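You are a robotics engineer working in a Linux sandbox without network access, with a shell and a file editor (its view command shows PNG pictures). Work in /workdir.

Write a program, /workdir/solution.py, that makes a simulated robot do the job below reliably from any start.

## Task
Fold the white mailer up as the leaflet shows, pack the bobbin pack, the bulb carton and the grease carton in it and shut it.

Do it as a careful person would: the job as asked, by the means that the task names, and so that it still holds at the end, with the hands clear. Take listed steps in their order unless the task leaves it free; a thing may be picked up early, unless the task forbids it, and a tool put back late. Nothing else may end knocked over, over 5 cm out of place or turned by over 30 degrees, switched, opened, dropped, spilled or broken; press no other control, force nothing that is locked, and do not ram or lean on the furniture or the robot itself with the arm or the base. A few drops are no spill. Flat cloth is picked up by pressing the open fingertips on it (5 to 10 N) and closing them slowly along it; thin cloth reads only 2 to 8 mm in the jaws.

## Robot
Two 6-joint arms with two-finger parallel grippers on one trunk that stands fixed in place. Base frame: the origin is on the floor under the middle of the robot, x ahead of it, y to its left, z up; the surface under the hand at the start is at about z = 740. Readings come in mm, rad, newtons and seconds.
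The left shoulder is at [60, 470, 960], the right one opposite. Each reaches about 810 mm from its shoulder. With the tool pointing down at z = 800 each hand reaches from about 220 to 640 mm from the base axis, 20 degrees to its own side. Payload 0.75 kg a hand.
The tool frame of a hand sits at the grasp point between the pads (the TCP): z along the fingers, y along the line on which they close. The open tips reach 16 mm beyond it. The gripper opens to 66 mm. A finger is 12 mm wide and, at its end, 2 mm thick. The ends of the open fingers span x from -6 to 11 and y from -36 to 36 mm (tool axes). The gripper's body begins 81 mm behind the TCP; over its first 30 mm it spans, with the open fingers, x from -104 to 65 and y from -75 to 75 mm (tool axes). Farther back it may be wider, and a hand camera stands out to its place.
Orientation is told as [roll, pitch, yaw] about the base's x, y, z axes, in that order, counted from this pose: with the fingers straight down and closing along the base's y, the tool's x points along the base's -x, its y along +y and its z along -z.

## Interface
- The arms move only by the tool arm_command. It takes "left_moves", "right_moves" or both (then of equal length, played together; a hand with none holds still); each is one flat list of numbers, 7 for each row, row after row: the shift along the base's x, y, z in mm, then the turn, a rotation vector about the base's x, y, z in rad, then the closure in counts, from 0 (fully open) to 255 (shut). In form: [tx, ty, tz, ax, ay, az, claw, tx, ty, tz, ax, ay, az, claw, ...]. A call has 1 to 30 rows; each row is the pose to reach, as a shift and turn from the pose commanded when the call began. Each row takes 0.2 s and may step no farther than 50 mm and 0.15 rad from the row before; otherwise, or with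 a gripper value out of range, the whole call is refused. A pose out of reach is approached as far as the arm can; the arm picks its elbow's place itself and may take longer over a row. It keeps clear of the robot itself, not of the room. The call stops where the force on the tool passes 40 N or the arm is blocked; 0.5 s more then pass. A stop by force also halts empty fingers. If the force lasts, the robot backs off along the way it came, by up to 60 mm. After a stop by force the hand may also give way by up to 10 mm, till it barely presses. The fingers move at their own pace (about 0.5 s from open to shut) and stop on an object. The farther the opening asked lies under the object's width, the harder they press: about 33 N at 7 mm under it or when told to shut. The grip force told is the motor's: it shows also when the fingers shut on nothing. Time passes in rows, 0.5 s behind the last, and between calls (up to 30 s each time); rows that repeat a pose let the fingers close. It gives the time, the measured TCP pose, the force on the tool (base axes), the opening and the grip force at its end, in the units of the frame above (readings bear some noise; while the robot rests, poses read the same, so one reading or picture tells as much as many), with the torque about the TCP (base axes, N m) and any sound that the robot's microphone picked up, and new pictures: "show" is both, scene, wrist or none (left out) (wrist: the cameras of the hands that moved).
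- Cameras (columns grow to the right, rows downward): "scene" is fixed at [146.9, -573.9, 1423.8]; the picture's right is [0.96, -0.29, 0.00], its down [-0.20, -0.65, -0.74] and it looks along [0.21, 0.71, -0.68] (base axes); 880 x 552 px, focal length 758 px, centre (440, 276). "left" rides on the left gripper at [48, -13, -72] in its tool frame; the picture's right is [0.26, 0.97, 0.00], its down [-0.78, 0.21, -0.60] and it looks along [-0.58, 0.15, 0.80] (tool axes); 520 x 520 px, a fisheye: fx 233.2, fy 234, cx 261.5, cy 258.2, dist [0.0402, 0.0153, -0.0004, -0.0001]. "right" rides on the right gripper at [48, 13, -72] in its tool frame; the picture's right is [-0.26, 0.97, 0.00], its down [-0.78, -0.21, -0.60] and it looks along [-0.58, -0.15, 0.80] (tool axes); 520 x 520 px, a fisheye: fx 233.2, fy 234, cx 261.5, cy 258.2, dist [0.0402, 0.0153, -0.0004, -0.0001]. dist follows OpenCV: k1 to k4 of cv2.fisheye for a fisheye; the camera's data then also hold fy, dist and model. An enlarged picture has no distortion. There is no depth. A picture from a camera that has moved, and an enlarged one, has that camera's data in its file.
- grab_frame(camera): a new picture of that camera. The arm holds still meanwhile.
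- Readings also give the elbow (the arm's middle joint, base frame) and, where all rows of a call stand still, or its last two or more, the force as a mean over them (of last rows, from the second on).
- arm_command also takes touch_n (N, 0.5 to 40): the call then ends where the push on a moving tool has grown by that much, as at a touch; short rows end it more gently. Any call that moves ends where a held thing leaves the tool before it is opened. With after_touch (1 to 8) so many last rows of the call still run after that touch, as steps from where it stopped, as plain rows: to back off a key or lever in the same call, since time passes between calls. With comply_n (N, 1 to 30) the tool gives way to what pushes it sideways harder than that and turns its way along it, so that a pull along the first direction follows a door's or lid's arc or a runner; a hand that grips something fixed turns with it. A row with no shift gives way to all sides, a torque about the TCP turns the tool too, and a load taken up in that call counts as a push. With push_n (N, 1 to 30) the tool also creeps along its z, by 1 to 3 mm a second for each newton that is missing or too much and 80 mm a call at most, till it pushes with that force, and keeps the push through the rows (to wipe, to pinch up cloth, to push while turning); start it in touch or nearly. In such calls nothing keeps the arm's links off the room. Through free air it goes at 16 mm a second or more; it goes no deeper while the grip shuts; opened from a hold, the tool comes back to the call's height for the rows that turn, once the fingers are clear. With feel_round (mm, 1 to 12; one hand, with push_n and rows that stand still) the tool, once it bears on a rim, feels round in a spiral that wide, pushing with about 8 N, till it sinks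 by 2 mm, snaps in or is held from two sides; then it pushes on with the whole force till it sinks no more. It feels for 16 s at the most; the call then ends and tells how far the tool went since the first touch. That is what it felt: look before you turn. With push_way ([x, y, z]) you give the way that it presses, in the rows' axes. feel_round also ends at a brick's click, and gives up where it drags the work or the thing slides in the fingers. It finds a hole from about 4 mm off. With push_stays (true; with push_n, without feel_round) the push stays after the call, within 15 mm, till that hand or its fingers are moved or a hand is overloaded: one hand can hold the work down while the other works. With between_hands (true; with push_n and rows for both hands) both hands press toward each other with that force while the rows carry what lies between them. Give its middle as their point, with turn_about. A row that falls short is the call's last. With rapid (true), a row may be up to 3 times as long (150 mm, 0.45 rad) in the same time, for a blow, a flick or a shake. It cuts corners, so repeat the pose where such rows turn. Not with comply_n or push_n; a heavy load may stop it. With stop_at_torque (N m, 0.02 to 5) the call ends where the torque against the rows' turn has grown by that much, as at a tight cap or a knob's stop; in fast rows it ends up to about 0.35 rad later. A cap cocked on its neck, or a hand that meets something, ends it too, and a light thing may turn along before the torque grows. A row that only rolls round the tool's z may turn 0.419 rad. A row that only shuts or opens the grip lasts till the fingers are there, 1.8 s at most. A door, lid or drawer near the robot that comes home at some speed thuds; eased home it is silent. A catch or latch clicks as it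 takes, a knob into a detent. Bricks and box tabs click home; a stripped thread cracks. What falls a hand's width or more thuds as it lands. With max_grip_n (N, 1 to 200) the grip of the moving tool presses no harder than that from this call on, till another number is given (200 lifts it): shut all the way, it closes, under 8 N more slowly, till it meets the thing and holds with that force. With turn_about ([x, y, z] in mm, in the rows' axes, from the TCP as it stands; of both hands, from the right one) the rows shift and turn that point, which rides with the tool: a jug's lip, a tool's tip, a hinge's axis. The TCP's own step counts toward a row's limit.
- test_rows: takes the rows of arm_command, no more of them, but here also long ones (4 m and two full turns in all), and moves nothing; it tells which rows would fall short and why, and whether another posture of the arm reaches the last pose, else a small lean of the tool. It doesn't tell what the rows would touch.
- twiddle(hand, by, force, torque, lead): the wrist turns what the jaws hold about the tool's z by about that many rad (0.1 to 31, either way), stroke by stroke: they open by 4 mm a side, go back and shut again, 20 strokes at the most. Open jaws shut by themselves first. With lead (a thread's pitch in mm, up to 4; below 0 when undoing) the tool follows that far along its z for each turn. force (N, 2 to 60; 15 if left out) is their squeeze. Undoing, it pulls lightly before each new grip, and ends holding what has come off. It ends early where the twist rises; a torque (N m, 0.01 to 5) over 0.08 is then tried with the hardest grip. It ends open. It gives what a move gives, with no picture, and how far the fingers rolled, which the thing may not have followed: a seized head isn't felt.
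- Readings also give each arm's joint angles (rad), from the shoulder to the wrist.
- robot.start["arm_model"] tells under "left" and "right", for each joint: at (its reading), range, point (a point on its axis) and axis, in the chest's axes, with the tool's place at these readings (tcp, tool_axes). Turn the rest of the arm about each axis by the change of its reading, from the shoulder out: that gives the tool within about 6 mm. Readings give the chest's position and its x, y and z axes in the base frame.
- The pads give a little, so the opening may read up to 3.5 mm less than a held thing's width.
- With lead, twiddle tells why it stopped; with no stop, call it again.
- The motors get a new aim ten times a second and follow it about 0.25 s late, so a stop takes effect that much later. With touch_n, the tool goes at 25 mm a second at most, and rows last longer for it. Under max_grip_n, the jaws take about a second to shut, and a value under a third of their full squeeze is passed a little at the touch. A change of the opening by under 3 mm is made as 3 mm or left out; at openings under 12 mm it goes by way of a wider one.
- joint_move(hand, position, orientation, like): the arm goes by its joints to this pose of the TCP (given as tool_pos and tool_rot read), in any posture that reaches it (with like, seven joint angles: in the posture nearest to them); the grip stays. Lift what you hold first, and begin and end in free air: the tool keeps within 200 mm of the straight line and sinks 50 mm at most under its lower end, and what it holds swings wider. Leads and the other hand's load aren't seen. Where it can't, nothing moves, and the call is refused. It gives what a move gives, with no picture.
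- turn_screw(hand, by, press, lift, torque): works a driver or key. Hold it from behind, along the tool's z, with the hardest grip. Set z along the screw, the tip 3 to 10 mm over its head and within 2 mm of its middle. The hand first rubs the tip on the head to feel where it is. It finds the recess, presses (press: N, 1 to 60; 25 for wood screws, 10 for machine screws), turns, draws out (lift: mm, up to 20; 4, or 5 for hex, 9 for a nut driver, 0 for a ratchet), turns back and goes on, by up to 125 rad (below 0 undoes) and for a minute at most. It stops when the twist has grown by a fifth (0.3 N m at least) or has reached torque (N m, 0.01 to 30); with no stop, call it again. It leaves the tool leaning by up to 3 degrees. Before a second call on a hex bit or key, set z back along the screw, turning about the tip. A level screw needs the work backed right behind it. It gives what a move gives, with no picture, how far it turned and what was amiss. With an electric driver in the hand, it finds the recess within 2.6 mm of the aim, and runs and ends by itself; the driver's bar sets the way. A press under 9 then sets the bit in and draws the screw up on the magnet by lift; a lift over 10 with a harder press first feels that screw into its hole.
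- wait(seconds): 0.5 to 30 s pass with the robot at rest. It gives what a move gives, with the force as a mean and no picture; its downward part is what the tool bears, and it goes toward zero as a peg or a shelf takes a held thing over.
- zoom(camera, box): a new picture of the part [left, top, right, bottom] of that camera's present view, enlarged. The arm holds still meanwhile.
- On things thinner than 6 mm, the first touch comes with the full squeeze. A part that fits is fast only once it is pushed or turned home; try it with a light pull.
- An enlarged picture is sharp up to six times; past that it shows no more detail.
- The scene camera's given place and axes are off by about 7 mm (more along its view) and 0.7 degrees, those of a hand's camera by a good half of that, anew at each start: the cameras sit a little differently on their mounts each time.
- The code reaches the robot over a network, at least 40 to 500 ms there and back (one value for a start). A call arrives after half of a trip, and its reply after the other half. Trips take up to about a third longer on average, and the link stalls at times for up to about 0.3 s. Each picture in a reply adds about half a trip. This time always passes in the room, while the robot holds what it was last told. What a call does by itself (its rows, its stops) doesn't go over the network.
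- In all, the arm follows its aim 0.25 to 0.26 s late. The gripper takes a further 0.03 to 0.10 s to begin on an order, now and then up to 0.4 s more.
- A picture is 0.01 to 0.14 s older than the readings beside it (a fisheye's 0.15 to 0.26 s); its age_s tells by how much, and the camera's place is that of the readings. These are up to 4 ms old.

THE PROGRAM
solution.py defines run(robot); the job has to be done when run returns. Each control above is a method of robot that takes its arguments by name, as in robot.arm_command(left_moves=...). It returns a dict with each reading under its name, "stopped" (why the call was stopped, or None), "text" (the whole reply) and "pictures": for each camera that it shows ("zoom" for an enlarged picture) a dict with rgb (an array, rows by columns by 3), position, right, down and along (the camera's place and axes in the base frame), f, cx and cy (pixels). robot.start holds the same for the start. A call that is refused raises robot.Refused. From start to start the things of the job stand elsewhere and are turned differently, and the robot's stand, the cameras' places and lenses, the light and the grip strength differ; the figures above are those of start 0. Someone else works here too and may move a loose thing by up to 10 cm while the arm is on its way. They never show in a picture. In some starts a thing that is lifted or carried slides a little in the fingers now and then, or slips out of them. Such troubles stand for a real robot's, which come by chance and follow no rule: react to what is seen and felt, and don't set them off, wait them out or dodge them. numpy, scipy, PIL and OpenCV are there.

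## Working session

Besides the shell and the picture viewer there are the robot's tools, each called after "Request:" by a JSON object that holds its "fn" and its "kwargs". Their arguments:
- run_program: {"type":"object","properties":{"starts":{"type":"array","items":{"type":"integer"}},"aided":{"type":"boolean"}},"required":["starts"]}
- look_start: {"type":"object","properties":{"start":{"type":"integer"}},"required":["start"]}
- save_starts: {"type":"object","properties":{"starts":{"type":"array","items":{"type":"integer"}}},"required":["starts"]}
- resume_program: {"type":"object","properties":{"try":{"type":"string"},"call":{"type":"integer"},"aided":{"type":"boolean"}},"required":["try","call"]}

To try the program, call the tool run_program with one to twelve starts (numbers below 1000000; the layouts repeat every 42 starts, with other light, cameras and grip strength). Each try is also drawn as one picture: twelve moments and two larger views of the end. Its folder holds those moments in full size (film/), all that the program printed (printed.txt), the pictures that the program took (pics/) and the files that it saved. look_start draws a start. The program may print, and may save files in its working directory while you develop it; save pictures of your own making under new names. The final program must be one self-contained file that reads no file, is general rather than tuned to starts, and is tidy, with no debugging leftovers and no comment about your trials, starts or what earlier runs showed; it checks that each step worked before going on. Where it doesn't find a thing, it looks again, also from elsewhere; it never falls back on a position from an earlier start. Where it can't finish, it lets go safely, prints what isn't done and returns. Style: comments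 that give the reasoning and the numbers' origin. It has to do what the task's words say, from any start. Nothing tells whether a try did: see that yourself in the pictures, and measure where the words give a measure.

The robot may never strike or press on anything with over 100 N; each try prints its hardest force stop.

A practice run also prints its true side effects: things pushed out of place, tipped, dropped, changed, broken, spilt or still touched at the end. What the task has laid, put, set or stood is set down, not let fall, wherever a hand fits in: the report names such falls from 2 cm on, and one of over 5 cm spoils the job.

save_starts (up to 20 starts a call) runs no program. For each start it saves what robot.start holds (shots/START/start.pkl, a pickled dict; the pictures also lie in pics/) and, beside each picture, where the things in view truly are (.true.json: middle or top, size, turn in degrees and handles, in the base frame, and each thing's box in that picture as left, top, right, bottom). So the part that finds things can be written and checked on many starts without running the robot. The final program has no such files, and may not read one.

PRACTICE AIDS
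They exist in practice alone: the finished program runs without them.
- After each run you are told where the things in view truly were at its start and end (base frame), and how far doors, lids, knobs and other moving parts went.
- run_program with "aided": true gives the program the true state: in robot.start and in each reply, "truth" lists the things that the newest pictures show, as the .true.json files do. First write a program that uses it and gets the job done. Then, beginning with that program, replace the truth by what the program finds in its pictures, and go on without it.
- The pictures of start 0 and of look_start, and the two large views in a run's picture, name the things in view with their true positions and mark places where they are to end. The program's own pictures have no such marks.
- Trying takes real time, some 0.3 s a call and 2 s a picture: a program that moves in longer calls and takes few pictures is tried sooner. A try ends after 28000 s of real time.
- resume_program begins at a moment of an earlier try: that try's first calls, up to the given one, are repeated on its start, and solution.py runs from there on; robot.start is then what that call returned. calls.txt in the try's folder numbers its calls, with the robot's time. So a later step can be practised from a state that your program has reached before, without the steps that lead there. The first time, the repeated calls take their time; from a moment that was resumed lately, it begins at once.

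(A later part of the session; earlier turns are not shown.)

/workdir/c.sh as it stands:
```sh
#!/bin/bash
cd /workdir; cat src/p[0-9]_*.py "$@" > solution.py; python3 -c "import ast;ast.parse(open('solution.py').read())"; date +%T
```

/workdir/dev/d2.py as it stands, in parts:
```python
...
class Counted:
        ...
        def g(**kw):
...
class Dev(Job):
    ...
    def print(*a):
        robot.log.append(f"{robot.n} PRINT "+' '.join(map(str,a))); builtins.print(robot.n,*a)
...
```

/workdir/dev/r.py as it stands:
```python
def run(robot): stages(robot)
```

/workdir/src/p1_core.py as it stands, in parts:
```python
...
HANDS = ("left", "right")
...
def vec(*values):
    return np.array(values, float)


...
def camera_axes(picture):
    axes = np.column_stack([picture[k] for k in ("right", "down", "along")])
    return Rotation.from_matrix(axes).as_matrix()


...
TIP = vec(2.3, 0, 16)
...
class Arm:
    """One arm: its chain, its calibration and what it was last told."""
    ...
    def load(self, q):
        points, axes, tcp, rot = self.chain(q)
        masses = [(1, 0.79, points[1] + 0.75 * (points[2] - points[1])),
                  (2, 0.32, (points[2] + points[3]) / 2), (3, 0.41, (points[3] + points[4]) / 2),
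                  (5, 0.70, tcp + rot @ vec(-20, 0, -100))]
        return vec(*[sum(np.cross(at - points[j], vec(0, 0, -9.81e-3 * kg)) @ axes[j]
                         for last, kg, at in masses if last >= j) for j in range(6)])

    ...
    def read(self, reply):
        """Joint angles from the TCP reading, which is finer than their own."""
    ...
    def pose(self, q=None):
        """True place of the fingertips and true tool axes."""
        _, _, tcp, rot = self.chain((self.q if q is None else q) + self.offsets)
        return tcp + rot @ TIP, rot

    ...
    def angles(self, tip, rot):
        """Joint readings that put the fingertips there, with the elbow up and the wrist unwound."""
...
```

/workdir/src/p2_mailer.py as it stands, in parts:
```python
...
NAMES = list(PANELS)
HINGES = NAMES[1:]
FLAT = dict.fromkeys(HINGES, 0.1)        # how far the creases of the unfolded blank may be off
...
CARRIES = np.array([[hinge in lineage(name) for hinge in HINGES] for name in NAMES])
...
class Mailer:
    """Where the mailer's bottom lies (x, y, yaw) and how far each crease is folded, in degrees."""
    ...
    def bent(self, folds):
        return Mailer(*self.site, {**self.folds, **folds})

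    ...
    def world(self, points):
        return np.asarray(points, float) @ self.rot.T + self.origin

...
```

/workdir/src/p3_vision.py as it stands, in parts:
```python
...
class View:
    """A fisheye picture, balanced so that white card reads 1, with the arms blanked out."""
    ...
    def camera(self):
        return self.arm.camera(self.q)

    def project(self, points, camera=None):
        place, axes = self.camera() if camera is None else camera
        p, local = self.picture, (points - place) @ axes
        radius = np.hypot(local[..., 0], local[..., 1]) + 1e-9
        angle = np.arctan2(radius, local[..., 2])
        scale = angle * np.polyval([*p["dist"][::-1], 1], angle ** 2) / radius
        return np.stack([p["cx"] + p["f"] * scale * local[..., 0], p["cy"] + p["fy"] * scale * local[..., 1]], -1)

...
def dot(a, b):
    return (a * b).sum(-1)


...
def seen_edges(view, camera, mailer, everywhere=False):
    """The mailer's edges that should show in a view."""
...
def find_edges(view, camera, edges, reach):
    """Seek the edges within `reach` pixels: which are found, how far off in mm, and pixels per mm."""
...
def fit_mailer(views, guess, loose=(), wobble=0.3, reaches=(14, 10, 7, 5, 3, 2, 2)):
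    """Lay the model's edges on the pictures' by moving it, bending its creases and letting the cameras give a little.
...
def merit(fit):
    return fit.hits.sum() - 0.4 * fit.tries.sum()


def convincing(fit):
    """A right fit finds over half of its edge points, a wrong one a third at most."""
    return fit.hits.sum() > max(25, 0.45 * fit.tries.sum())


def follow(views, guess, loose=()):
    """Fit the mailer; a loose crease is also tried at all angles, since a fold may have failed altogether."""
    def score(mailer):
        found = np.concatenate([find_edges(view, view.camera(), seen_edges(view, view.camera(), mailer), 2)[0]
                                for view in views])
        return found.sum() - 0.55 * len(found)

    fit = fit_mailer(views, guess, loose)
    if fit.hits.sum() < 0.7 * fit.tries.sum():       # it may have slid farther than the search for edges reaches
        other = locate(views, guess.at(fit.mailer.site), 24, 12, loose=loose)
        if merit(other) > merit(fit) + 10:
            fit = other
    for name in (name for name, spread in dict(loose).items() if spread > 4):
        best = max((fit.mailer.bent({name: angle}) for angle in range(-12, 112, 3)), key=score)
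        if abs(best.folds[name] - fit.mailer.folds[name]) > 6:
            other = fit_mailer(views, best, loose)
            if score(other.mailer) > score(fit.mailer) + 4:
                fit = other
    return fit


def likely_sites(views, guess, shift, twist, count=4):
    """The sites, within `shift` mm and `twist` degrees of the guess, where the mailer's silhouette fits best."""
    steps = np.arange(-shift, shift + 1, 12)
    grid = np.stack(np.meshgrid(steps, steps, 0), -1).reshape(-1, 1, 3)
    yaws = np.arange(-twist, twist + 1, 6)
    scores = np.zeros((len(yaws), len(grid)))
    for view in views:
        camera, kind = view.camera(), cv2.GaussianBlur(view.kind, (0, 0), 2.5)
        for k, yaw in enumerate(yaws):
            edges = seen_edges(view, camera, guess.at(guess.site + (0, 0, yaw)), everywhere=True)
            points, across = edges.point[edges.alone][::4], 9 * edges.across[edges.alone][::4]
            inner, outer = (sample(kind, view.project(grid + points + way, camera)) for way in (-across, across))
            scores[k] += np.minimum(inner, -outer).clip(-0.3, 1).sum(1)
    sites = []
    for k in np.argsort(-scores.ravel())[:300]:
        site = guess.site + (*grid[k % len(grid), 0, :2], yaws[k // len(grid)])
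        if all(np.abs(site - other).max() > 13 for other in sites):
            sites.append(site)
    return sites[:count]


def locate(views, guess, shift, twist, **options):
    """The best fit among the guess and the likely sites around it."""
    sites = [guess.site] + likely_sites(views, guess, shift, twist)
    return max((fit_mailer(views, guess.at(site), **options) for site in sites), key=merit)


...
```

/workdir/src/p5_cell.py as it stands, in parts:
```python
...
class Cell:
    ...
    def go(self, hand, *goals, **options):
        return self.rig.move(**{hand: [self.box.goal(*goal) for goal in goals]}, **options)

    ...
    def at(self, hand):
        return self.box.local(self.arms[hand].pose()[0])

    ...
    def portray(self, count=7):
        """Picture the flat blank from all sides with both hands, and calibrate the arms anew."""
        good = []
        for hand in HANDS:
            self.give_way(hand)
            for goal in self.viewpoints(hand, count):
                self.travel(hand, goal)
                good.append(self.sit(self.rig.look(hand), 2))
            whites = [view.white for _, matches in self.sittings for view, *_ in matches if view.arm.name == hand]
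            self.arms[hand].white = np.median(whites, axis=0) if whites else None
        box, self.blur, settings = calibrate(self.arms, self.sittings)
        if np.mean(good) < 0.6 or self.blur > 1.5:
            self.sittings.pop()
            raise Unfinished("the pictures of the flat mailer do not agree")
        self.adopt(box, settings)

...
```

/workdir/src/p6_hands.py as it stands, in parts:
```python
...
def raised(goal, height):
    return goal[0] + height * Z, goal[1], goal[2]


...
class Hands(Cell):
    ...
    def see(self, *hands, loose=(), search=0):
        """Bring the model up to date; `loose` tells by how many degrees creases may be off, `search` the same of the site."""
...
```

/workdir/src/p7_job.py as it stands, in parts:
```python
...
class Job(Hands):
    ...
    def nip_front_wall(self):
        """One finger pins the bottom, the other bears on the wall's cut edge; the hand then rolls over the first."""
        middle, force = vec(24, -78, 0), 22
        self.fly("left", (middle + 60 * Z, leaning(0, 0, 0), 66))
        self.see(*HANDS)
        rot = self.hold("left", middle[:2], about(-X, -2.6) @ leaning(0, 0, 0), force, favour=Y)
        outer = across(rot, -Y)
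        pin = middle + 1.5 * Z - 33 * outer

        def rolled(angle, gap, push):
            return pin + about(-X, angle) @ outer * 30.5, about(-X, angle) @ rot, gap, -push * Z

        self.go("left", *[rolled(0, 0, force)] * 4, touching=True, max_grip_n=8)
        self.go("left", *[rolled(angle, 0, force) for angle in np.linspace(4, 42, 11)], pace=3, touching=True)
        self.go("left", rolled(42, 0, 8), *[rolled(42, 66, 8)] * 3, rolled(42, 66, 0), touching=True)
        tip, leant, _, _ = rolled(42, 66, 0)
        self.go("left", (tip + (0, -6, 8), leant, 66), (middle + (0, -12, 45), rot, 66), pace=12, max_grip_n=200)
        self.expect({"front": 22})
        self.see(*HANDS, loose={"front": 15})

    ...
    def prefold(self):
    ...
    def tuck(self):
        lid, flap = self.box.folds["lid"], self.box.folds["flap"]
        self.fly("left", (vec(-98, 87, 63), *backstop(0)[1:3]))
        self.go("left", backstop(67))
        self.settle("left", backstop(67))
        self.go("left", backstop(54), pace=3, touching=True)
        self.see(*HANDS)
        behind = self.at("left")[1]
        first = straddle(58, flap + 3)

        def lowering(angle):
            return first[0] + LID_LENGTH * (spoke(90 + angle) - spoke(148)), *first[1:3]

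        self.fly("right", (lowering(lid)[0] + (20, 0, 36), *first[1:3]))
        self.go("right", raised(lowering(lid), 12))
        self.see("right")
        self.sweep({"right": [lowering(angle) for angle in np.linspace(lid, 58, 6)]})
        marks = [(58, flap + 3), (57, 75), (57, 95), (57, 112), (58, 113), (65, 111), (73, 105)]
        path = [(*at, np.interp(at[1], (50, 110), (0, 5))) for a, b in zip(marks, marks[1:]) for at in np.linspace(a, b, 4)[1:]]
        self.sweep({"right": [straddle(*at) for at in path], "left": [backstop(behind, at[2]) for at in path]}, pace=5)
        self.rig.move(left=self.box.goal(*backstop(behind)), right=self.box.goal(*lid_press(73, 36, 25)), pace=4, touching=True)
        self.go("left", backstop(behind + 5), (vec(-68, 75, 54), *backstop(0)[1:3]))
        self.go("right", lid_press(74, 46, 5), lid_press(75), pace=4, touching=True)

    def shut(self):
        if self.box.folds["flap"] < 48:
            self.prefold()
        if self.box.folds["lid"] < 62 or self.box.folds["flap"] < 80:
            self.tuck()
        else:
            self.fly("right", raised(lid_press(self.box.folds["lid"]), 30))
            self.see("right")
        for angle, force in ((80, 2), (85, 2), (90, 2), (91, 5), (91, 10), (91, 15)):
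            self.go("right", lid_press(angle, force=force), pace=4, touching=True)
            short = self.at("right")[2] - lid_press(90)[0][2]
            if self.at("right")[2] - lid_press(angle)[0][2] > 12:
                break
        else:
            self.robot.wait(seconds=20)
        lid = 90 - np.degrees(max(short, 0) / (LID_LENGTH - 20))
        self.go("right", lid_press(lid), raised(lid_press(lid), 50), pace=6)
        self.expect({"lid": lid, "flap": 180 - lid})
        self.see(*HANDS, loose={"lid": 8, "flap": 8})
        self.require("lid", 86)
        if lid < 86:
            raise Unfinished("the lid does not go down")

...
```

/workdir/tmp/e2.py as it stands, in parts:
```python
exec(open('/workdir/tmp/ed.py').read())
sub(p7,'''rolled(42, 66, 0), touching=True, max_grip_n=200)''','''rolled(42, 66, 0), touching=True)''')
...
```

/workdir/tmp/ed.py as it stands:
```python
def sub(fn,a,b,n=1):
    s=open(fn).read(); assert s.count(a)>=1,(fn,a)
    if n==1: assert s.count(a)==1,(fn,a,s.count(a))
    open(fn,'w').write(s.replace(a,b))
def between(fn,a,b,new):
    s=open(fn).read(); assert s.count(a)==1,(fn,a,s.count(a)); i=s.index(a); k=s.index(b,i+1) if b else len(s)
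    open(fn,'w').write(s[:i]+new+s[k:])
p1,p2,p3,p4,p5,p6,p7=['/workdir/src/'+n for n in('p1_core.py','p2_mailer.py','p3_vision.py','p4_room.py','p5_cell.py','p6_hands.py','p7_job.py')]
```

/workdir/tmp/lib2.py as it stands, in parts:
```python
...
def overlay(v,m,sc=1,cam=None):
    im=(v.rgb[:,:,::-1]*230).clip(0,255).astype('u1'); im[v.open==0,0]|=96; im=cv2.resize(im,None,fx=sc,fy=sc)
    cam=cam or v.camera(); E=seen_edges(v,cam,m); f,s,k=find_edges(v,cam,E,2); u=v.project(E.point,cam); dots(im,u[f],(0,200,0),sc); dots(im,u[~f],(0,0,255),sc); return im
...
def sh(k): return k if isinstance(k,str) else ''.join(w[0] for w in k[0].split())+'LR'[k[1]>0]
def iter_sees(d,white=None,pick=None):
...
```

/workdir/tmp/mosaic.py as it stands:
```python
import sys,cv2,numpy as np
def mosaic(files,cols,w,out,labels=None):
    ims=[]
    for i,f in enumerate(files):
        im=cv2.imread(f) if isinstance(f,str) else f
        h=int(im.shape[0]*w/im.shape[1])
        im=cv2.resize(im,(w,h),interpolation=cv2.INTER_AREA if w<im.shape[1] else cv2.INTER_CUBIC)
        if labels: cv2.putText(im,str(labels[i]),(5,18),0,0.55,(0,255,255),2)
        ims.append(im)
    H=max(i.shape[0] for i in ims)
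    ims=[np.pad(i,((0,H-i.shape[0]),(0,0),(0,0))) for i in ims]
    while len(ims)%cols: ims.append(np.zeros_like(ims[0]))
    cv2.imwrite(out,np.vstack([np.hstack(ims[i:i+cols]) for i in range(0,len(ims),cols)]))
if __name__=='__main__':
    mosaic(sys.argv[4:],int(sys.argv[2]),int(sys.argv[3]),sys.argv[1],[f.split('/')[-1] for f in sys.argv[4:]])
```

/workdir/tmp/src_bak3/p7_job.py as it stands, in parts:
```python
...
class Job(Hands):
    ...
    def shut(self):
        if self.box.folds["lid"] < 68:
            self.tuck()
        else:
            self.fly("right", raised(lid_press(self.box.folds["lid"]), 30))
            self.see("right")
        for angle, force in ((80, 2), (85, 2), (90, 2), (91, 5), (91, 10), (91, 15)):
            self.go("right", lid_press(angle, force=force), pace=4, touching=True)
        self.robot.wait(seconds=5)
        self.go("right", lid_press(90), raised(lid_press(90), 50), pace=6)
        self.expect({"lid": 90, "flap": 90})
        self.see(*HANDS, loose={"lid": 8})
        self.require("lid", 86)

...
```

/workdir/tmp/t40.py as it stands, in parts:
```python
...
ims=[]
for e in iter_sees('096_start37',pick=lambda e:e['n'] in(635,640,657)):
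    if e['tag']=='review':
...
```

View /workdir/tmp/m.png

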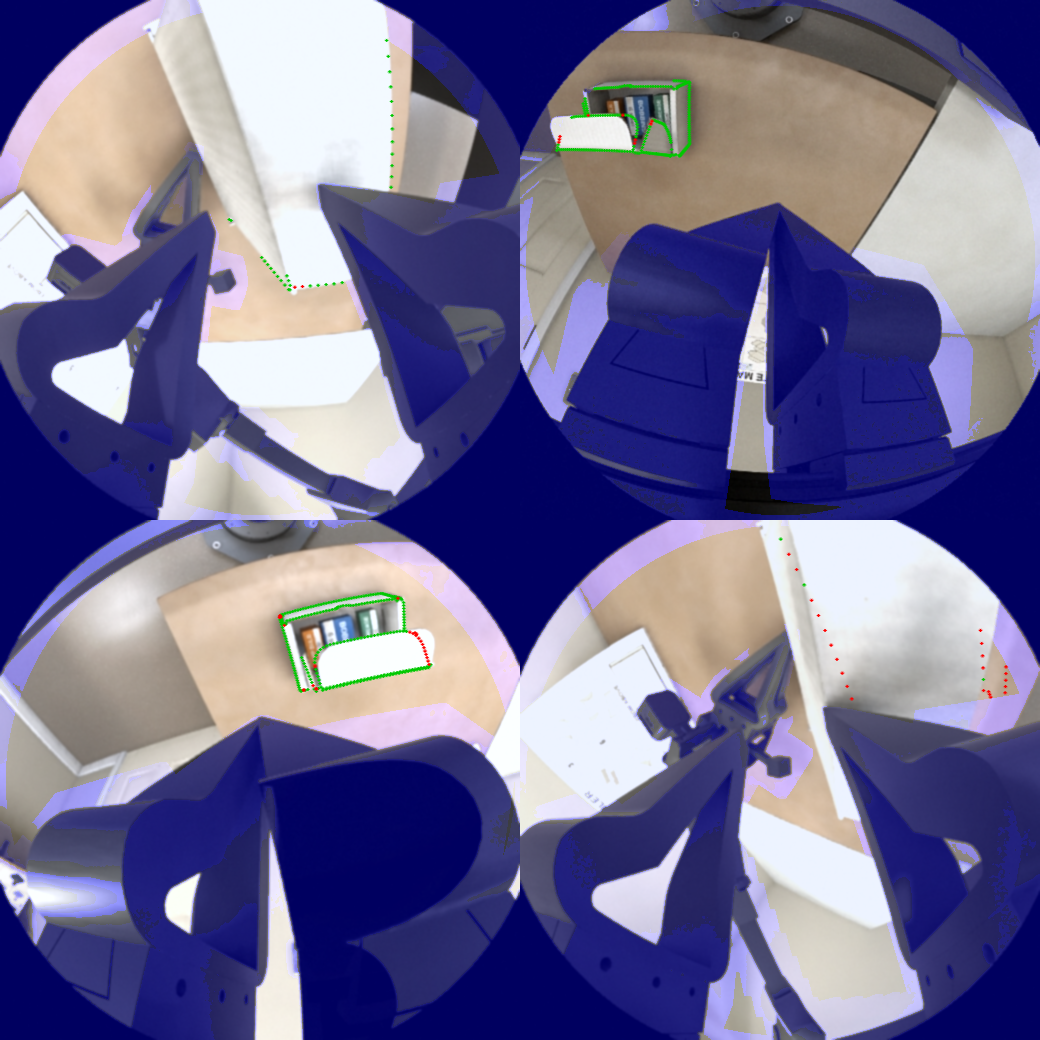

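```bash
cd /workdir/tmp && cat > t41.py <<'EOF'
from lib2 import *
L={'lid':15,'flap':15}
def show(t,f): print(t,f.hits.sum(),f.tries.sum(),f.mailer.site-e['T'].site,{sh(n):(int(h),int(t)) for n,h,t in zip(NAMES,f.hits,f.tries) if t>8},round(f.mailer.folds['flap']),round(f.mailer.folds['lid']))
ims=[]
for e in iter_sees('096_start37',pick=lambda e:e['n'] in(640,)):
    V=e['V']; show('locate',locate(V,e['G'],132,42,loose=L)); f=fit_mailer(V,e['G'],L); show('fit',f); g=fit_mailer(V,e['T'],L); show('true',g)
    for a in range(40,112,6):
        m=g.mailer.bent({'flap':a}); r=[]
        for v in V:
            E=seen_edges(v,v.camera(),m); fo=find_edges(v,v.camera(),E,2)[0]; k=E.panel==NAMES.index('flap'); r.append((int(fo.sum()),len(fo),int(fo[k].sum()),int(k.sum())))
        print(a,r)
    ims=[cv2.resize(overlay(v,g.mailer,3)[y*3:y*3+450,x*3:x*3+600],None,fx=1,fy=1) for v,(x,y) in zip(V,((10,50),(260,50)))]
cv2.imwrite('m.png',np.hstack(ims))
EOF
timeout 300 python3 t41.py
```

```text
locate 435.0 497.0 [ 1.9 -1.3  0. ] {'front': (129, 132), 'lid': (6, 10), 'flap': (134, 148), 'oL': (54, 60), 'tL': (12, 12), 'wL': (39, 51), 'oR': (11, 15), 'tR': (26, 32), 'iR': (8, 9), 'wR': (5, 11)} 62 29
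fit 435.0 497.0 [ 1.9 -1.3  0. ] {'front': (129, 132), 'lid': (6, 10), 'flap': (134, 148), 'oL': (54, 60), 'tL': (12, 12), 'wL': (39, 51), 'oR': (11, 15), 'tR': (26, 32), 'iR': (8, 9), 'wR': (5, 11)} 62 29
true 440.0 497.0 [ 2.  -0.6 -0.1] {'front': (129, 133), 'lid': (6, 10), 'flap': (135, 148), 'oL': (55, 58), 'tL': (11, 11), 'wL': (45, 53), 'oR': (8, 15), 'tR': (26, 32), 'iR': (8, 10), 'wR': (10, 11)} 62 28
40 [(205, 240, 38, 63), (222, 280, 47, 83)]
46 [(206, 234, 39, 64), (224, 274, 48, 83)]
52 [(210, 232, 43, 64), (227, 269, 51, 83)]
58 [(230, 230, 64, 64), (250, 269, 74, 83)]
64 [(231, 231, 65, 65), (246, 268, 71, 83)]
70 [(229, 230, 65, 66), (242, 268, 67, 83)]
76 [(229, 232, 65, 68), (232, 267, 58, 83)]
82 [(230, 233, 66, 69), (226, 267, 52, 83)]
88 [(227, 234, 63, 70), (230, 267, 56, 83)]
94 [(234, 239, 68, 73), (237, 267, 63, 83)]
100 [(235, 242, 69, 76), (277, 301, 69, 83)]
106 [(233, 250, 65, 81), (278, 306, 69, 83)]
```

```bash
cd /workdir/tmp && cat > t42.py <<'EOF'
from lib2 import *
def cnt(views,m):
    f=np.concatenate([find_edges(v,v.camera(),seen_edges(v,v.camera(),m),2)[0] for v in views]); return f.sum(),len(f)
out=[]
for run in sys.argv[2:]:
  for e in iter_sees(run,pick=lambda e:e['tag']=='review' or any(s>4 for s in dict(e['k'].get('loose',{})).values())):
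    L=dict(e['k'].get('loose',{})) if e['tag']!='review' else {'lid':15,'flap':15}
    V=e['V'][-2:]
    for name in [n for n,s in L.items() if s>7]:
        if name not in e['true'][1]: continue
        t=e['T'].folds[name]
        for kind,g in (('own',e['G'].folds[name]),('off',t+40 if t<55 else t-40)):
            G=e['G'].bent({name:g})
            if e['tag']=='review': G=G.at(e['T'].site)
            f=fit_mailer(V,G,L); mv=CARRIES[:,HINGES.index(name)]; own=np.array([n==name for n in NAMES])
            A=list(range(-12,112,3)); C=np.array([cnt(V,f.mailer.bent({name:a})) for a in A]); alt={}
            for c in(0.55,0.7):
                a=A[np.argmax(C[:,0]-c*C[:,1])]
                if a not in alt and abs(a-f.mailer.folds[name])>6:
                    o=fit_mailer(V,f.mailer.bent({name:a}),L); alt[a]=(o.mailer.folds[name],cnt(V,o.mailer),(o.hits[mv].sum(),o.tries[mv].sum()))
                alt[c]=alt.get(a)
            out.append(dict(run=run,n=e['n'],tag=e['tag'],name=name,kind=kind,t=t,g=g,f=f.mailer.folds[name],cnt=cnt(V,f.mailer),mv=(f.hits[mv].sum(),f.tries[mv].sum()),own=(f.hits[own].sum(),f.tries[own].sum()),alt=alt))
  pickle.dump(out,open(sys.argv[1],'wb'))
EOF
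(timeout 560 python3 t42.py a1.pkl 096_start37 095_start8 095_start19 094_start3 & timeout 560 python3 t42.py a2.pkl 095_start40 095_start12 095_start29 094_start10; wait); cat > t43.py <<'EOF'
import pickle,numpy as np
D=pickle.load(open('a1.pkl','rb'))+pickle.load(open('a2.pkl','rb')); print(len(D),len({d['run'] for d in D}))
def res(d,c,skip,gain):
    a=d['alt'][c]
    if a is None or d['mv'][0]>max(12,skip*d['mv'][1]): return d['f']
    s=lambda k:k[0]-c*k[1]
    return a[0] if s(a[1])>s(d['cnt'])+gain else d['f']
for c in(.55,.7):
  for skip in(2,.88,.8,.7):
    for gain in(2,4):
        print(c,skip,gain,[(k,sum(abs(res(d,c,skip,gain)-d['t'])>10 for d in D if d['kind']==k)) for k in('own','off')])
for d in D:
    if abs(res(d,.55,2,4)-d['t'])>10 or abs(res(d,.7,.8,4)-d['t'])>10: print(d['run'][4:],d['n'],d['tag'],d['name'],d['kind'],f"t{d['t']:.0f} g{d['g']:.0f} f{d['f']:.0f} old{res(d,.55,2,4):.0f} new{res(d,.7,.8,4):.0f}",tuple(map(int,d['mv'])))
EOF
python3 t43.py
```

```text
406 8
0.55 2 2 [('own', np.int64(10)), ('off', np.int64(27))]
0.55 2 4 [('own', np.int64(11)), ('off', np.int64(29))]
0.55 0.88 2 [('own', np.int64(9)), ('off', np.int64(26))]
0.55 0.88 4 [('own', np.int64(10)), ('off', np.int64(28))]
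0.55 0.8 2 [('own', np.int64(9)), ('off', np.int64(26))]
0.55 0.8 4 [('own', np.int64(10)), ('off', np.int64(28))]
0.55 0.7 2 [('own', np.int64(9)), ('off', np.int64(26))]
0.55 0.7 4 [('own', np.int64(10)), ('off', np.int64(28))]
0.7 2 2 [('own', np.int64(12)), ('off', np.int64(25))]
0.7 2 4 [('own', np.int64(10)), ('off', np.int64(28))]
0.7 0.88 2 [('own', np.int64(11)), ('off', np.int64(25))]
0.7 0.88 4 [('own', np.int64(10)), ('off', np.int64(28))]
0.7 0.8 2 [('own', np.int64(11)), ('off', np.int64(25))]
0.7 0.8 4 [('own', np.int64(10)), ('off', np.int64(28))]
0.7 0.7 2 [('own', np.int64(11)), ('off', np.int64(26))]
0.7 0.7 4 [('own', np.int64(10)), ('off', np.int64(29))]
start37 640 review flap own t56 g54 f62 old101 new62 (134, 148)
start37 640 review flap off t56 g16 f61 old101 new61 (134, 148)
start37 662 review lid off t27 g67 f75 old53 new57 (121, 206)
start37 662 review flap own t56 g101 f101 old101 new101 (81, 127)
start37 683 review lid off t27 g67 f73 old68 new28 (145, 197)
start8 178 start_back_wall ('wing', -1) off t52 g92 f92 old92 new92 (0, 0)
start8 234 nip_front_wall front own t17 g22 f15 old74 new74 (16, 122)
start8 234 nip_front_wall front off t17 g57 f67 old67 new67 (29, 93)
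start8 238 review flap off t0 g40 f35 old20 new20 (8, 19)
start8 444 square_lid ('wing', -1) off t-0 g40 f44 old-2 new13 (18, 56)
start8 635 shut flap own t88 g90 f90 old75 new75 (0, 0)
start8 635 shut flap off t88 g48 f48 old75 new75 (4, 50)
start19 200 start_back_wall ('wing', -1) off t50 g90 f95 old95 new95 (2, 3)
start19 227 nip_front_wall front own t15 g22 f32 old32 new32 (36, 116)
start19 227 nip_front_wall front off t15 g55 f39 old39 new39 (52, 112)
start19 339 ear ('back ear', 1) off t87 g47 f42 old42 new42 (7, 13)
start19 628 shut lid off t91 g51 f51 old66 new66 (41, 130)
start19 628 shut flap own t88 g90 f90 old68 new68 (0, 0)
start19 628 shut flap off t88 g48 f61 old73 new73 (14, 49)
start3 194 start_back_wall lid off t0 g40 f50 old2 new12 (22, 61)
start3 424 review flap off t0 g40 f55 old55 new55 (65, 80)
start3 500 square_lid ('wing', -1) off t-0 g40 f42 old42 new-0 (34, 56)
start3 695 prefold flap off t56 g16 f15 old55 new15 (7, 14)
start3 729 shut lid off t92 g52 f51 old62 new62 (44, 125)
start3 729 shut flap own t88 g90 f90 old81 new75 (0, 0)
start3 729 shut flap off t88 g48 f48 old81 new75 (4, 50)
start40 198 start_back_wall ('wing', -1) off t52 g92 f92 old92 new92 (0, 4)
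start40 426 square_lid ('wing', -1) off t0 g40 f43 old43 new10 (30, 56)
start40 625 shut flap off t88 g48 f49 old81 new71 (3, 50)
start12 175 start_back_wall ('wing', -1) off t52 g92 f92 old92 new92 (0, 0)
start12 400 square_lid ('wing', -1) off t-0 g40 f41 old41 new-1 (31, 56)
start12 619 shut flap own t88 g90 f90 old72 new72 (0, 0)
start12 619 shut flap off t88 g48 f55 old71 new71 (6, 48)
start29 194 start_back_wall ('wing', -1) off t51 g91 f91 old91 new91 (0, 0)
start29 643 shut flap own t88 g90 f90 old78 new78 (0, 0)
start29 643 shut flap off t88 g48 f49 old78 new78 (2, 50)
start10 206 start_back_wall ('wing', -1) off t52 g92 f92 old92 new92 (0, 0)
start10 243 front_wall front own t133 g85 f82 old82 new82 (46, 93)
start10 243 front_wall front off t133 g93 f97 old82 new82 (67, 148)
start10 328 ear ('front ear', -1) off t86 g46 f44 old-3 new-3 (14, 34)
start10 417 square_lid ('wing', -1) off t0 g40 f39 old39 new-0 (37, 56)
start10 567 review flap own t-1 g1 f44 old44 new-0 (40, 82)
start10 567 review flap off t-1 g39 f57 old44 new-0 (76, 164)
start10 591 fold_wing ('wing', 1) off t92 g52 f55 old55 new55 (12, 30)
start10 666 shut flap own t88 g90 f90 old78 new78 (0, 0)
start10 666 shut flap off t88 g48 f52 old78 new78 (10, 50)
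```

```bash
cd /workdir/tmp && cat > t44.py <<'EOF'
import pickle,numpy as np
D=pickle.load(open('a1.pkl','rb'))+pickle.load(open('a2.pkl','rb'))
good=[];bad=[]
for c in (.55,.7):
  good=[];bad=[]
  for d in D:
    a=d['alt'][c]
    if a is None: continue
    s=lambda k:k[0]-c*k[1]
    if s(a[1])>s(d['cnt'])+3:
        r=a[2][0]/max(a[2][1],1); r0=d['mv'][0]/max(d['mv'][1],1)
        if abs(a[0]-d['t'])<=10: good.append((r,r-r0))
        else: bad.append(f"{d['tag'][:6]}/{d['name']}/{d['kind']} {int(a[2][0])}/{int(a[2][1])}={r:.2f} was {r0:.2f}")
  print(c,len(good),np.percentile(good,(0,2,5,10,25,50),axis=0).round(2).T); print('\n'.join(bad))
EOF
python3 t44.py
```

```text
0.55 179 [[ 0.    0.29  0.64  0.69  0.83  0.92]
 [-0.26  0.    0.24  0.29  0.4   0.59]]
review/flap/own 123/159=0.77 was 0.91
review/flap/off 120/159=0.75 was 0.91
review/lid/off 148/228=0.65 was 0.59
review/lid/off 148/207=0.71 was 0.74
nip_fr/front/own 21/94=0.22 was 0.13
review/flap/off 10/16=0.62 was 0.42
shut/flap/own 0/1=0.00 was 0.00
shut/flap/off 0/1=0.00 was 0.08
shut/lid/off 61/147=0.41 was 0.32
shut/flap/own 32/39=0.82 was 0.00
shut/flap/off 17/19=0.89 was 0.29
shut/lid/off 60/144=0.42 was 0.35
shut/flap/own 0/0=0.00 was 0.00
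shut/flap/off 35/43=0.81 was 0.12
shut/flap/own 0/0=0.00 was 0.00
shut/flap/off 0/0=0.00 was 0.04
front_/front/off 46/93=0.49 was 0.45
ear/('front ear', -1)/off 14/20=0.70 was 0.41
review/flap/off 55/82=0.67 was 0.46
shut/flap/own 0/0=0.00 was 0.00
shut/flap/off 0/0=0.00 was 0.20
0.7 181 [[ 0.    0.58  0.65  0.73  0.83  0.92]
 [-0.26  0.08  0.24  0.29  0.4   0.58]]
review/lid/off 139/224=0.62 was 0.59
nip_fr/front/own 21/94=0.22 was 0.13
review/flap/off 10/16=0.62 was 0.42
square/('wing', -1)/off 9/19=0.47 was 0.32
shut/flap/own 0/1=0.00 was 0.00
shut/flap/off 0/1=0.00 was 0.08
shut/lid/off 61/147=0.41 was 0.32
shut/flap/own 32/39=0.82 was 0.00
shut/flap/off 17/19=0.89 was 0.29
start_/lid/off 16/34=0.47 was 0.36
shut/lid/off 60/144=0.42 was 0.35
shut/flap/own 0/0=0.00 was 0.00
shut/flap/off 0/0=0.00 was 0.08
square/('wing', -1)/off 19/30=0.63 was 0.54
shut/flap/off 8/42=0.19 was 0.06
shut/flap/own 0/0=0.00 was 0.00
shut/flap/off 35/43=0.81 was 0.12
shut/flap/own 0/0=0.00 was 0.00
shut/flap/off 0/0=0.00 was 0.04
front_/front/off 46/93=0.49 was 0.45
ear/('front ear', -1)/own 14/20=0.70 was 0.53
ear/('front ear', -1)/off 14/20=0.70 was 0.41
shut/flap/own 0/0=0.00 was 0.00
shut/flap/off 0/0=0.00 was 0.20
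```

```bash
cd /workdir && for d in runs/09[456]_start*; do [ -f $d/log.txt ] && (echo -n "${d:5} "; grep -E "SEE (prefold|tuck)" $d/log.txt | head -3 | sed -E 's/^[0-9]+ SEE (prefold|tuck) err //; s/ +/ /g; s/\].*/]/' | tr '\n' ' '; echo); done; cd tmp; cat > t45.py <<'EOF'
from lib2 import *
import collections
S=collections.defaultdict(list)
for run in sys.argv[1:]:
  for e in iter_sees(run,pick=lambda e:len(e['V'])==1 or e['tag']=='tuck'):
    V=e['V']; n=sum(len(seen_edges(v,v.camera(),e['T']).point) for v in V)
    S[e['tag']+str(len(V))].append(n)
for k,v in S.items(): print(k,len(v),np.percentile(v,(0,10,50,100)))
EOF
timeout 500 python3 t45.py 095_start8 095_start19 095_start40 095_start12 095_start29 095_start41 096_start37
```

```text
094_start10 [ 1.2 2.2 -0.2] [4. 3.6 0.5] [2.1 1.5 0.7] 
094_start19 
094_start3 [ 1.3 0.4 -0.7] [ 3.3 -0.1 -1.4] [-1. 0. -0.7] 
094_start31 [1.1 2.6 0.4] [ 2.9 1.1 -0.1] [0.2 0.5 0.5] 
094_start36 [1.7 1.4 0.8] [ 3.8 2.6 -0.1] [1.8 1.9 0.4] 
094_start38 [ 0.9 1.1 -0.2] [1.2 2.3 0. ] [-0.2 -3. 0.7] 
095_start12 [-0. 0.8 0.1] [ 3.7 1.6 -0.4] [ 0.1 -4. 2.5] 
095_start19 [ 0.1 1. -0.2] [ 3. 1.4 -0.9] [-1.4 -0. 0.7] 
095_start29 [-0.1 1.2 0.3] [ 4. 5.3 -0.1] [-0.8 2. -0.3] 
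095_start40 [ 3.3 2.2 -0.8] [3.4 4.8 0.2] [-0.5 3.1 -0.1] 
095_start41 [-0.3 1.4 0.2] [ 3.6 3.4 -1. ] [-0.6 0.9 -0.5] 
095_start8 [1.2 1.6 0.2] [3.6 2.9 0.6] [-1.8 -1.6 1.3] 
096_start37 [3.2 1.9 0.4] [ 5.2 -0.9 0.1] [ 6.2 -2.9 0.1] 
drag1 82 [ 92.  106.1 123.5 262. ]
take_wing1 7 [106. 106. 108. 126.]
grab1 23 [ 67.   83.2 101.  180. ]
square_lid1 14 [202.  211.2 288.  415. ]
roll_wall1 14 [ 99.  101.5 121.5 133. ]
pack1 24 [ 90.  102.3 108.5 140. ]
fold_wing1 28 [143.  144.7 154.  201. ]
tuck2 10 [256.  259.6 274.5 312. ]
tuck1 10 [ 12.   13.8  54.  101. ]
```

```bash
cd /workdir/tmp; cat > t46.py <<'EOF'
from lib2 import *
for run in sys.argv[1:]:
  for e in iter_sees(run,pick=lambda e:len(e['V'])==1 and e['tag']=='tuck'):
    v=e['V'][0]; a=v.arm; tip,rot=a.pose(v.q); m=e['G']; o=[]
    for d in((0,0,0),(20,0,24),(30,0,15),(40,0,15),(50,0,24),(40,0,40)):
        a.q=a.angles(tip+m.rot@vec(*d),rot); w=View(v.picture,a,[a]); E=seen_edges(w,w.camera(),m); o.append((len(E.point),int((E.point[:,2]<797).sum())))
    print(run,o); break
EOF
timeout 500 python3 t46.py 095_start8 095_start19 095_start40 095_start12 096_start37
```

```text
095_start8 [(35, 3), (86, 37), (95, 42), (109, 52), (108, 52), (106, 53)]
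095_start19 [(39, 6), (96, 37), (94, 43), (102, 52), (105, 52), (146, 77)]
095_start40 [(37, 5), (89, 38), (94, 42), (104, 51), (109, 53), (111, 54)]
095_start12 [(55, 7), (149, 74), (131, 64), (134, 71), (151, 81), (161, 88)]
096_start37 [(34, 2), (123, 44), (123, 51), (115, 54), (139, 74), (151, 77)]
```

```bash
cd /workdir && cat > tmp/e3.py <<'EOF'
exec(open('/workdir/tmp/ed.py').read())
sub(p7,'''        self.go("left", rolled(42, 0, 8), *[rolled(42, 66, 8)] * 3, rolled(42, 66, 0), touching=True)
''','''        eased = min(66, self.arms["left"].width + 4)
        self.go("left", *[rolled(42, eased, force)] * 3, rolled(42, eased, 0), touching=True)
''')
sub(p7,'''        self.go("right", raised(lowering(lid), 12))
        self.see("right")
''','''        self.see("right")
        self.go("right", raised(lowering(lid), 12))
''')
sub(p7,'''        if self.box.folds["flap"] < 48:
            self.prefold()
        if self.box.folds["lid"] < 62 or self.box.folds["flap"] < 80:
            self.tuck()
''','''        if self.box.folds["lid"] < 64:       # lower than that, only a flap that is inside holds it down
            if self.box.folds["flap"] < 48:
                self.prefold()
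            self.tuck()
''')
sub(p7,'loose={"lid": 8, "flap": 8})','loose={"lid": 8})')
sub(p3,'max(25, 0.45 * fit.tries.sum())','max(20, 0.45 * fit.tries.sum())')
between(p3,'''    def score(mailer):
        found =''','''def likely_sites''','''    def score(mailer):
        found = np.concatenate([find_edges(view, view.camera(), seen_edges(view, view.camera(), mailer), 2)[0]
                                for view in views])
        return found.sum() - 0.62 * len(found)

    def share(fit, name):
        """Of the edge points that turn with a crease, the part that was found."""
        carried = CARRIES[:, HINGES.index(name)]
        return fit.hits[carried].sum() / max(fit.tries[carried].sum(), 8)

    fit = fit_mailer(views, guess, loose)
    if fit.hits.sum() < 0.7 * fit.tries.sum():       # it may have slid farther than the search for edges reaches
        other = locate(views, guess.at(fit.mailer.site), 24, 12, loose=loose)
        if merit(other) > merit(fit) + 10:
            fit = other
    for name in (name for name, spread in dict(loose).items() if spread > 4 and share(fit, name) < 0.85):
        best = max((fit.mailer.bent({name: angle}) for angle in range(-12, 112, 3)), key=score)
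        if abs(best.folds[name] - fit.mailer.folds[name]) > 6:
            other = fit_mailer(views, best, loose)
            if score(other.mailer) > score(fit.mailer) + 3 and share(other, name) > max(0.55, share(fit, name) + 0.1):
                fit = other
    return fit


''')
EOF
python3 tmp/e3.py; cd tmp; cat > t47.py <<'EOF'
from lib2 import *
from PIL import Image
run=sys.argv[1]; d=f'/workdir/runs/{run}/'; P1=pickle.load(open(d+'1.pkl','rb')); P2=pickle.load(open(d+'2.pkl','rb')); st=P2['start']
arms={h:Arm(h,st) for h in HANDS}; V=[]
for f in sorted(glob.glob(d+'pics/*.json'))[3:70]:
    if 'true' in f or 'scene' in f: continue
    p=json.load(open(f)); h=f.split('_')[-1][:-5]; a=arms[h]; p['rgb']=np.array(Image.open(f[:-4]+'png').convert('RGB')); p['position']=vec(*p['position'])
    a.offsets=np.zeros(6); rot=camera_axes(p)@a.lens[1].T; tcp=p['position']-rot@a.lens[0]
    try: a.q=a.angles(tcp+rot@TIP,rot)
    except Unfinished: continue
    a.width=0 if tcp[2]>1040 and abs(tcp[0]-298)<14 else 66
    a.offsets,a.mount,a.white=(P2['arms'][h][k] for k in('offsets','mount','white'))
    v=View(p,a,[a]); o=f.split('/')[-1][:-5]
    best=max((fit_mailer([v],Mailer(*P['box'][0]),FLAT,2) for P in(P1,P2)),key=merit); k=np.argmin([np.abs(best.mailer.site-P['box'][0]).max() for P in(P1,P2)]); m=Mailer(*(P1,P2)[k]['box'][0])
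    if best.hits.sum()<50: continue
    _,pts,pix,ac=best.matches[0]; r=dot(v.project(m.world(pts))-pix,ac)
    print(o,k,int(best.hits.sum()),int(best.tries.sum()),f'{np.sqrt(np.mean(r**2)):.2f}',np.degrees(v.q).round())
print({h:(np.degrees(a.offsets),a.mount[:3],np.degrees(a.mount[3:])) for h,a in arms.items()})
EOF
timeout 500 python3 t47.py 096_start14 | cut -c1-200 | head -52
```

```text
004_left 0 266 308 0.34 [41. -7. 97. -0. 90. 41.]
005_right 0 217 221 0.81 [57. 17. 66. -0. 97. 57.]
009_left 0 236 239 2.08 [ 59. -22. 117. -29.  69.  65.]
010_right 0 134 136 0.85 [ 71.   6.  87. -31.  77.  75.]
016_left 0 271 358 1.87 [ 101.   -9.  137.  -48.   69. -146.]
020_left 0 195 211 2.27 [  21.   -5.  140.   26.   30. -139.]
026_left 0 263 290 1.24 [ 44.  56.  48. -16. 116. -97.]
030_left 0 191 193 1.24 [ 47.  23. 105. -19.  70.  11.]
034_left 0 261 304 1.66 [ 11.  40.  72.  23. 100. 138.]
038_left 0 271 294 1.53 [ 48. -20. 144. -14.  36. 143.]
042_left 0 320 331 1.61 [-34. -21. 143.  42.  70. 165.]
049_right 0 208 230 1.61 [  62.   51.   52.   12.   56. -161.]
052_right 0 362 369 0.58 [  51.   33.   88.   48.   34. -160.]
054_right 0 241 272 1.24 [  90.   34.   77.  -46.   54. -159.]
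058_right 0 284 300 0.83 [ 93.  44.  53. -43.  86.  13.]
061_right 0 254 289 1.49 [59. 42. 66. 13. 53. 15.]
064_right 0 282 296 0.76 [ 90.   9. 109. -50.  49.  27.]
068_right 0 265 287 1.03 [ 55.  37.  86.  50.  30. 164.]
073_left 0 270 315 0.35 [41. -7. 97. -3. 90. 41.]
074_right 0 202 204 0.62 [58. 17. 66. -1. 96. 62.]
078_left 0 217 218 1.75 [ 59. -21. 116. -31.  70.  65.]
079_right 0 123 127 0.91 [ 72.   6.  87. -32.  77.  81.]
085_right 0 251 320 2.29 [ 65.  53.  51. -12.  88. -32.]
101_right 0 52 53 3.17 [ 48.  38.  80.  16.  52. 125.]
135_left 0 225 255 1.48 [ 49.  26. 104.  -2.  50. 164.]
149_left 1 249 260 0.75 [ 61.  47.  66.  -2.  68. 153.]
154_left 1 324 345 1.78 [  82.   -6.  139.  -65.   37. -146.]
157_left 1 350 358 0.52 [  83.   44.   59.  -41.   95. -143.]
161_left 1 315 333 1.00 [ 19.  54.  50.  29. 105. -64.]
164_left 1 343 349 0.64 [ 18.  10. 132.  63.  45. -33.]
168_left 1 185 188 1.58 [47. 29. 91. -2. 61.  2.]
171_left 1 241 245 1.08 [ 60.  48.  55. -14.  97. 103.]
176_left 1 326 331 1.47 [ 26. -13. 142.  56.  26. 165.]
183_right 1 220 226 1.30 [  59.   55.   46.   12.   60. -163.]
185_right 1 322 336 0.94 [  86.   33.   80.  -46.   50. -162.]
187_right 1 251 265 1.25 [  48.   35.   85.   47.   37. -160.]
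192_right 1 314 327 0.66 [ 85.   8. 110. -50.  46.  24.]
194_right 1 239 242 1.22 [63. 39. 71. -2. 48. 25.]
197_right 1 255 265 0.80 [ 46.  58.  47.  43.  68. 134.]
200_right 1 243 252 0.74 [ 52.  38.  83.  48.  33. 164.]
204_left 1 326 332 0.95 [42. -7. 97. -3. 90. 41.]
205_right 1 295 301 0.78 [58. 17. 66. -1. 97. 62.]
208_left 1 206 209 1.32 [ 60. -20. 116. -32.  70.  66.]
209_right 1 198 199 0.94 [ 72.   6.  88. -32.  77.  80.]
214_left 1 134 138 2.59 [28. 33. 90.  7. 53. 27.]
218_left 1 122 131 1.48 [28. 33. 89.  7. 53. 27.]
219_right 1 108 138 2.61 [ 50.  62.  52.  25.  41. 136.]
243_right 1 103 133 4.92 [ 50.  62.  52.  25.  42. 136.]
259_left 1 138 273 9.21 [ 19.  -5. 130.  22.  50.   7.]
260_right 1 58 127 13.59 [ 62.  44.  84.  28.  25. 126.]
262_right 1 108 149 6.06 [ 51.  37.  92.  39.  38. 104.]
{'left': (array([-0.6, -0.2, -0. ,  2.3, -0.1, -0.2]), array([ 4.6, -4.6, -3.3]), array([ 0.2, -0.2, -0.2])), 'right': (array([-0.6,  0.2, -0.2,  0.9,  0.6, -5.2]), array([ 3.8,  0.1, -4.7]), array([ 
```

```bash
cd /workdir && sed -i 's/self.blur > 1.5:/self.blur > 2.2:/' src/p5_cell.py && ./c.sh dev/d2.py dev/r.py && rm -rf runs/096_start{13,14,20,22,26,30,6}/pics && cd tmp && timeout 300 python3 dry.py 26 | cut -c1-300
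```

```text
12:23:10
26 270 38s  | 3:nip_front_wall:l lim10 5:press_back_wall:l lim7 7:ear:r lim10 8:lock_wall:r room-5 9:lock_wall:l room-3 13:fold_wing:r lim7 16:tuck:l lim3
```

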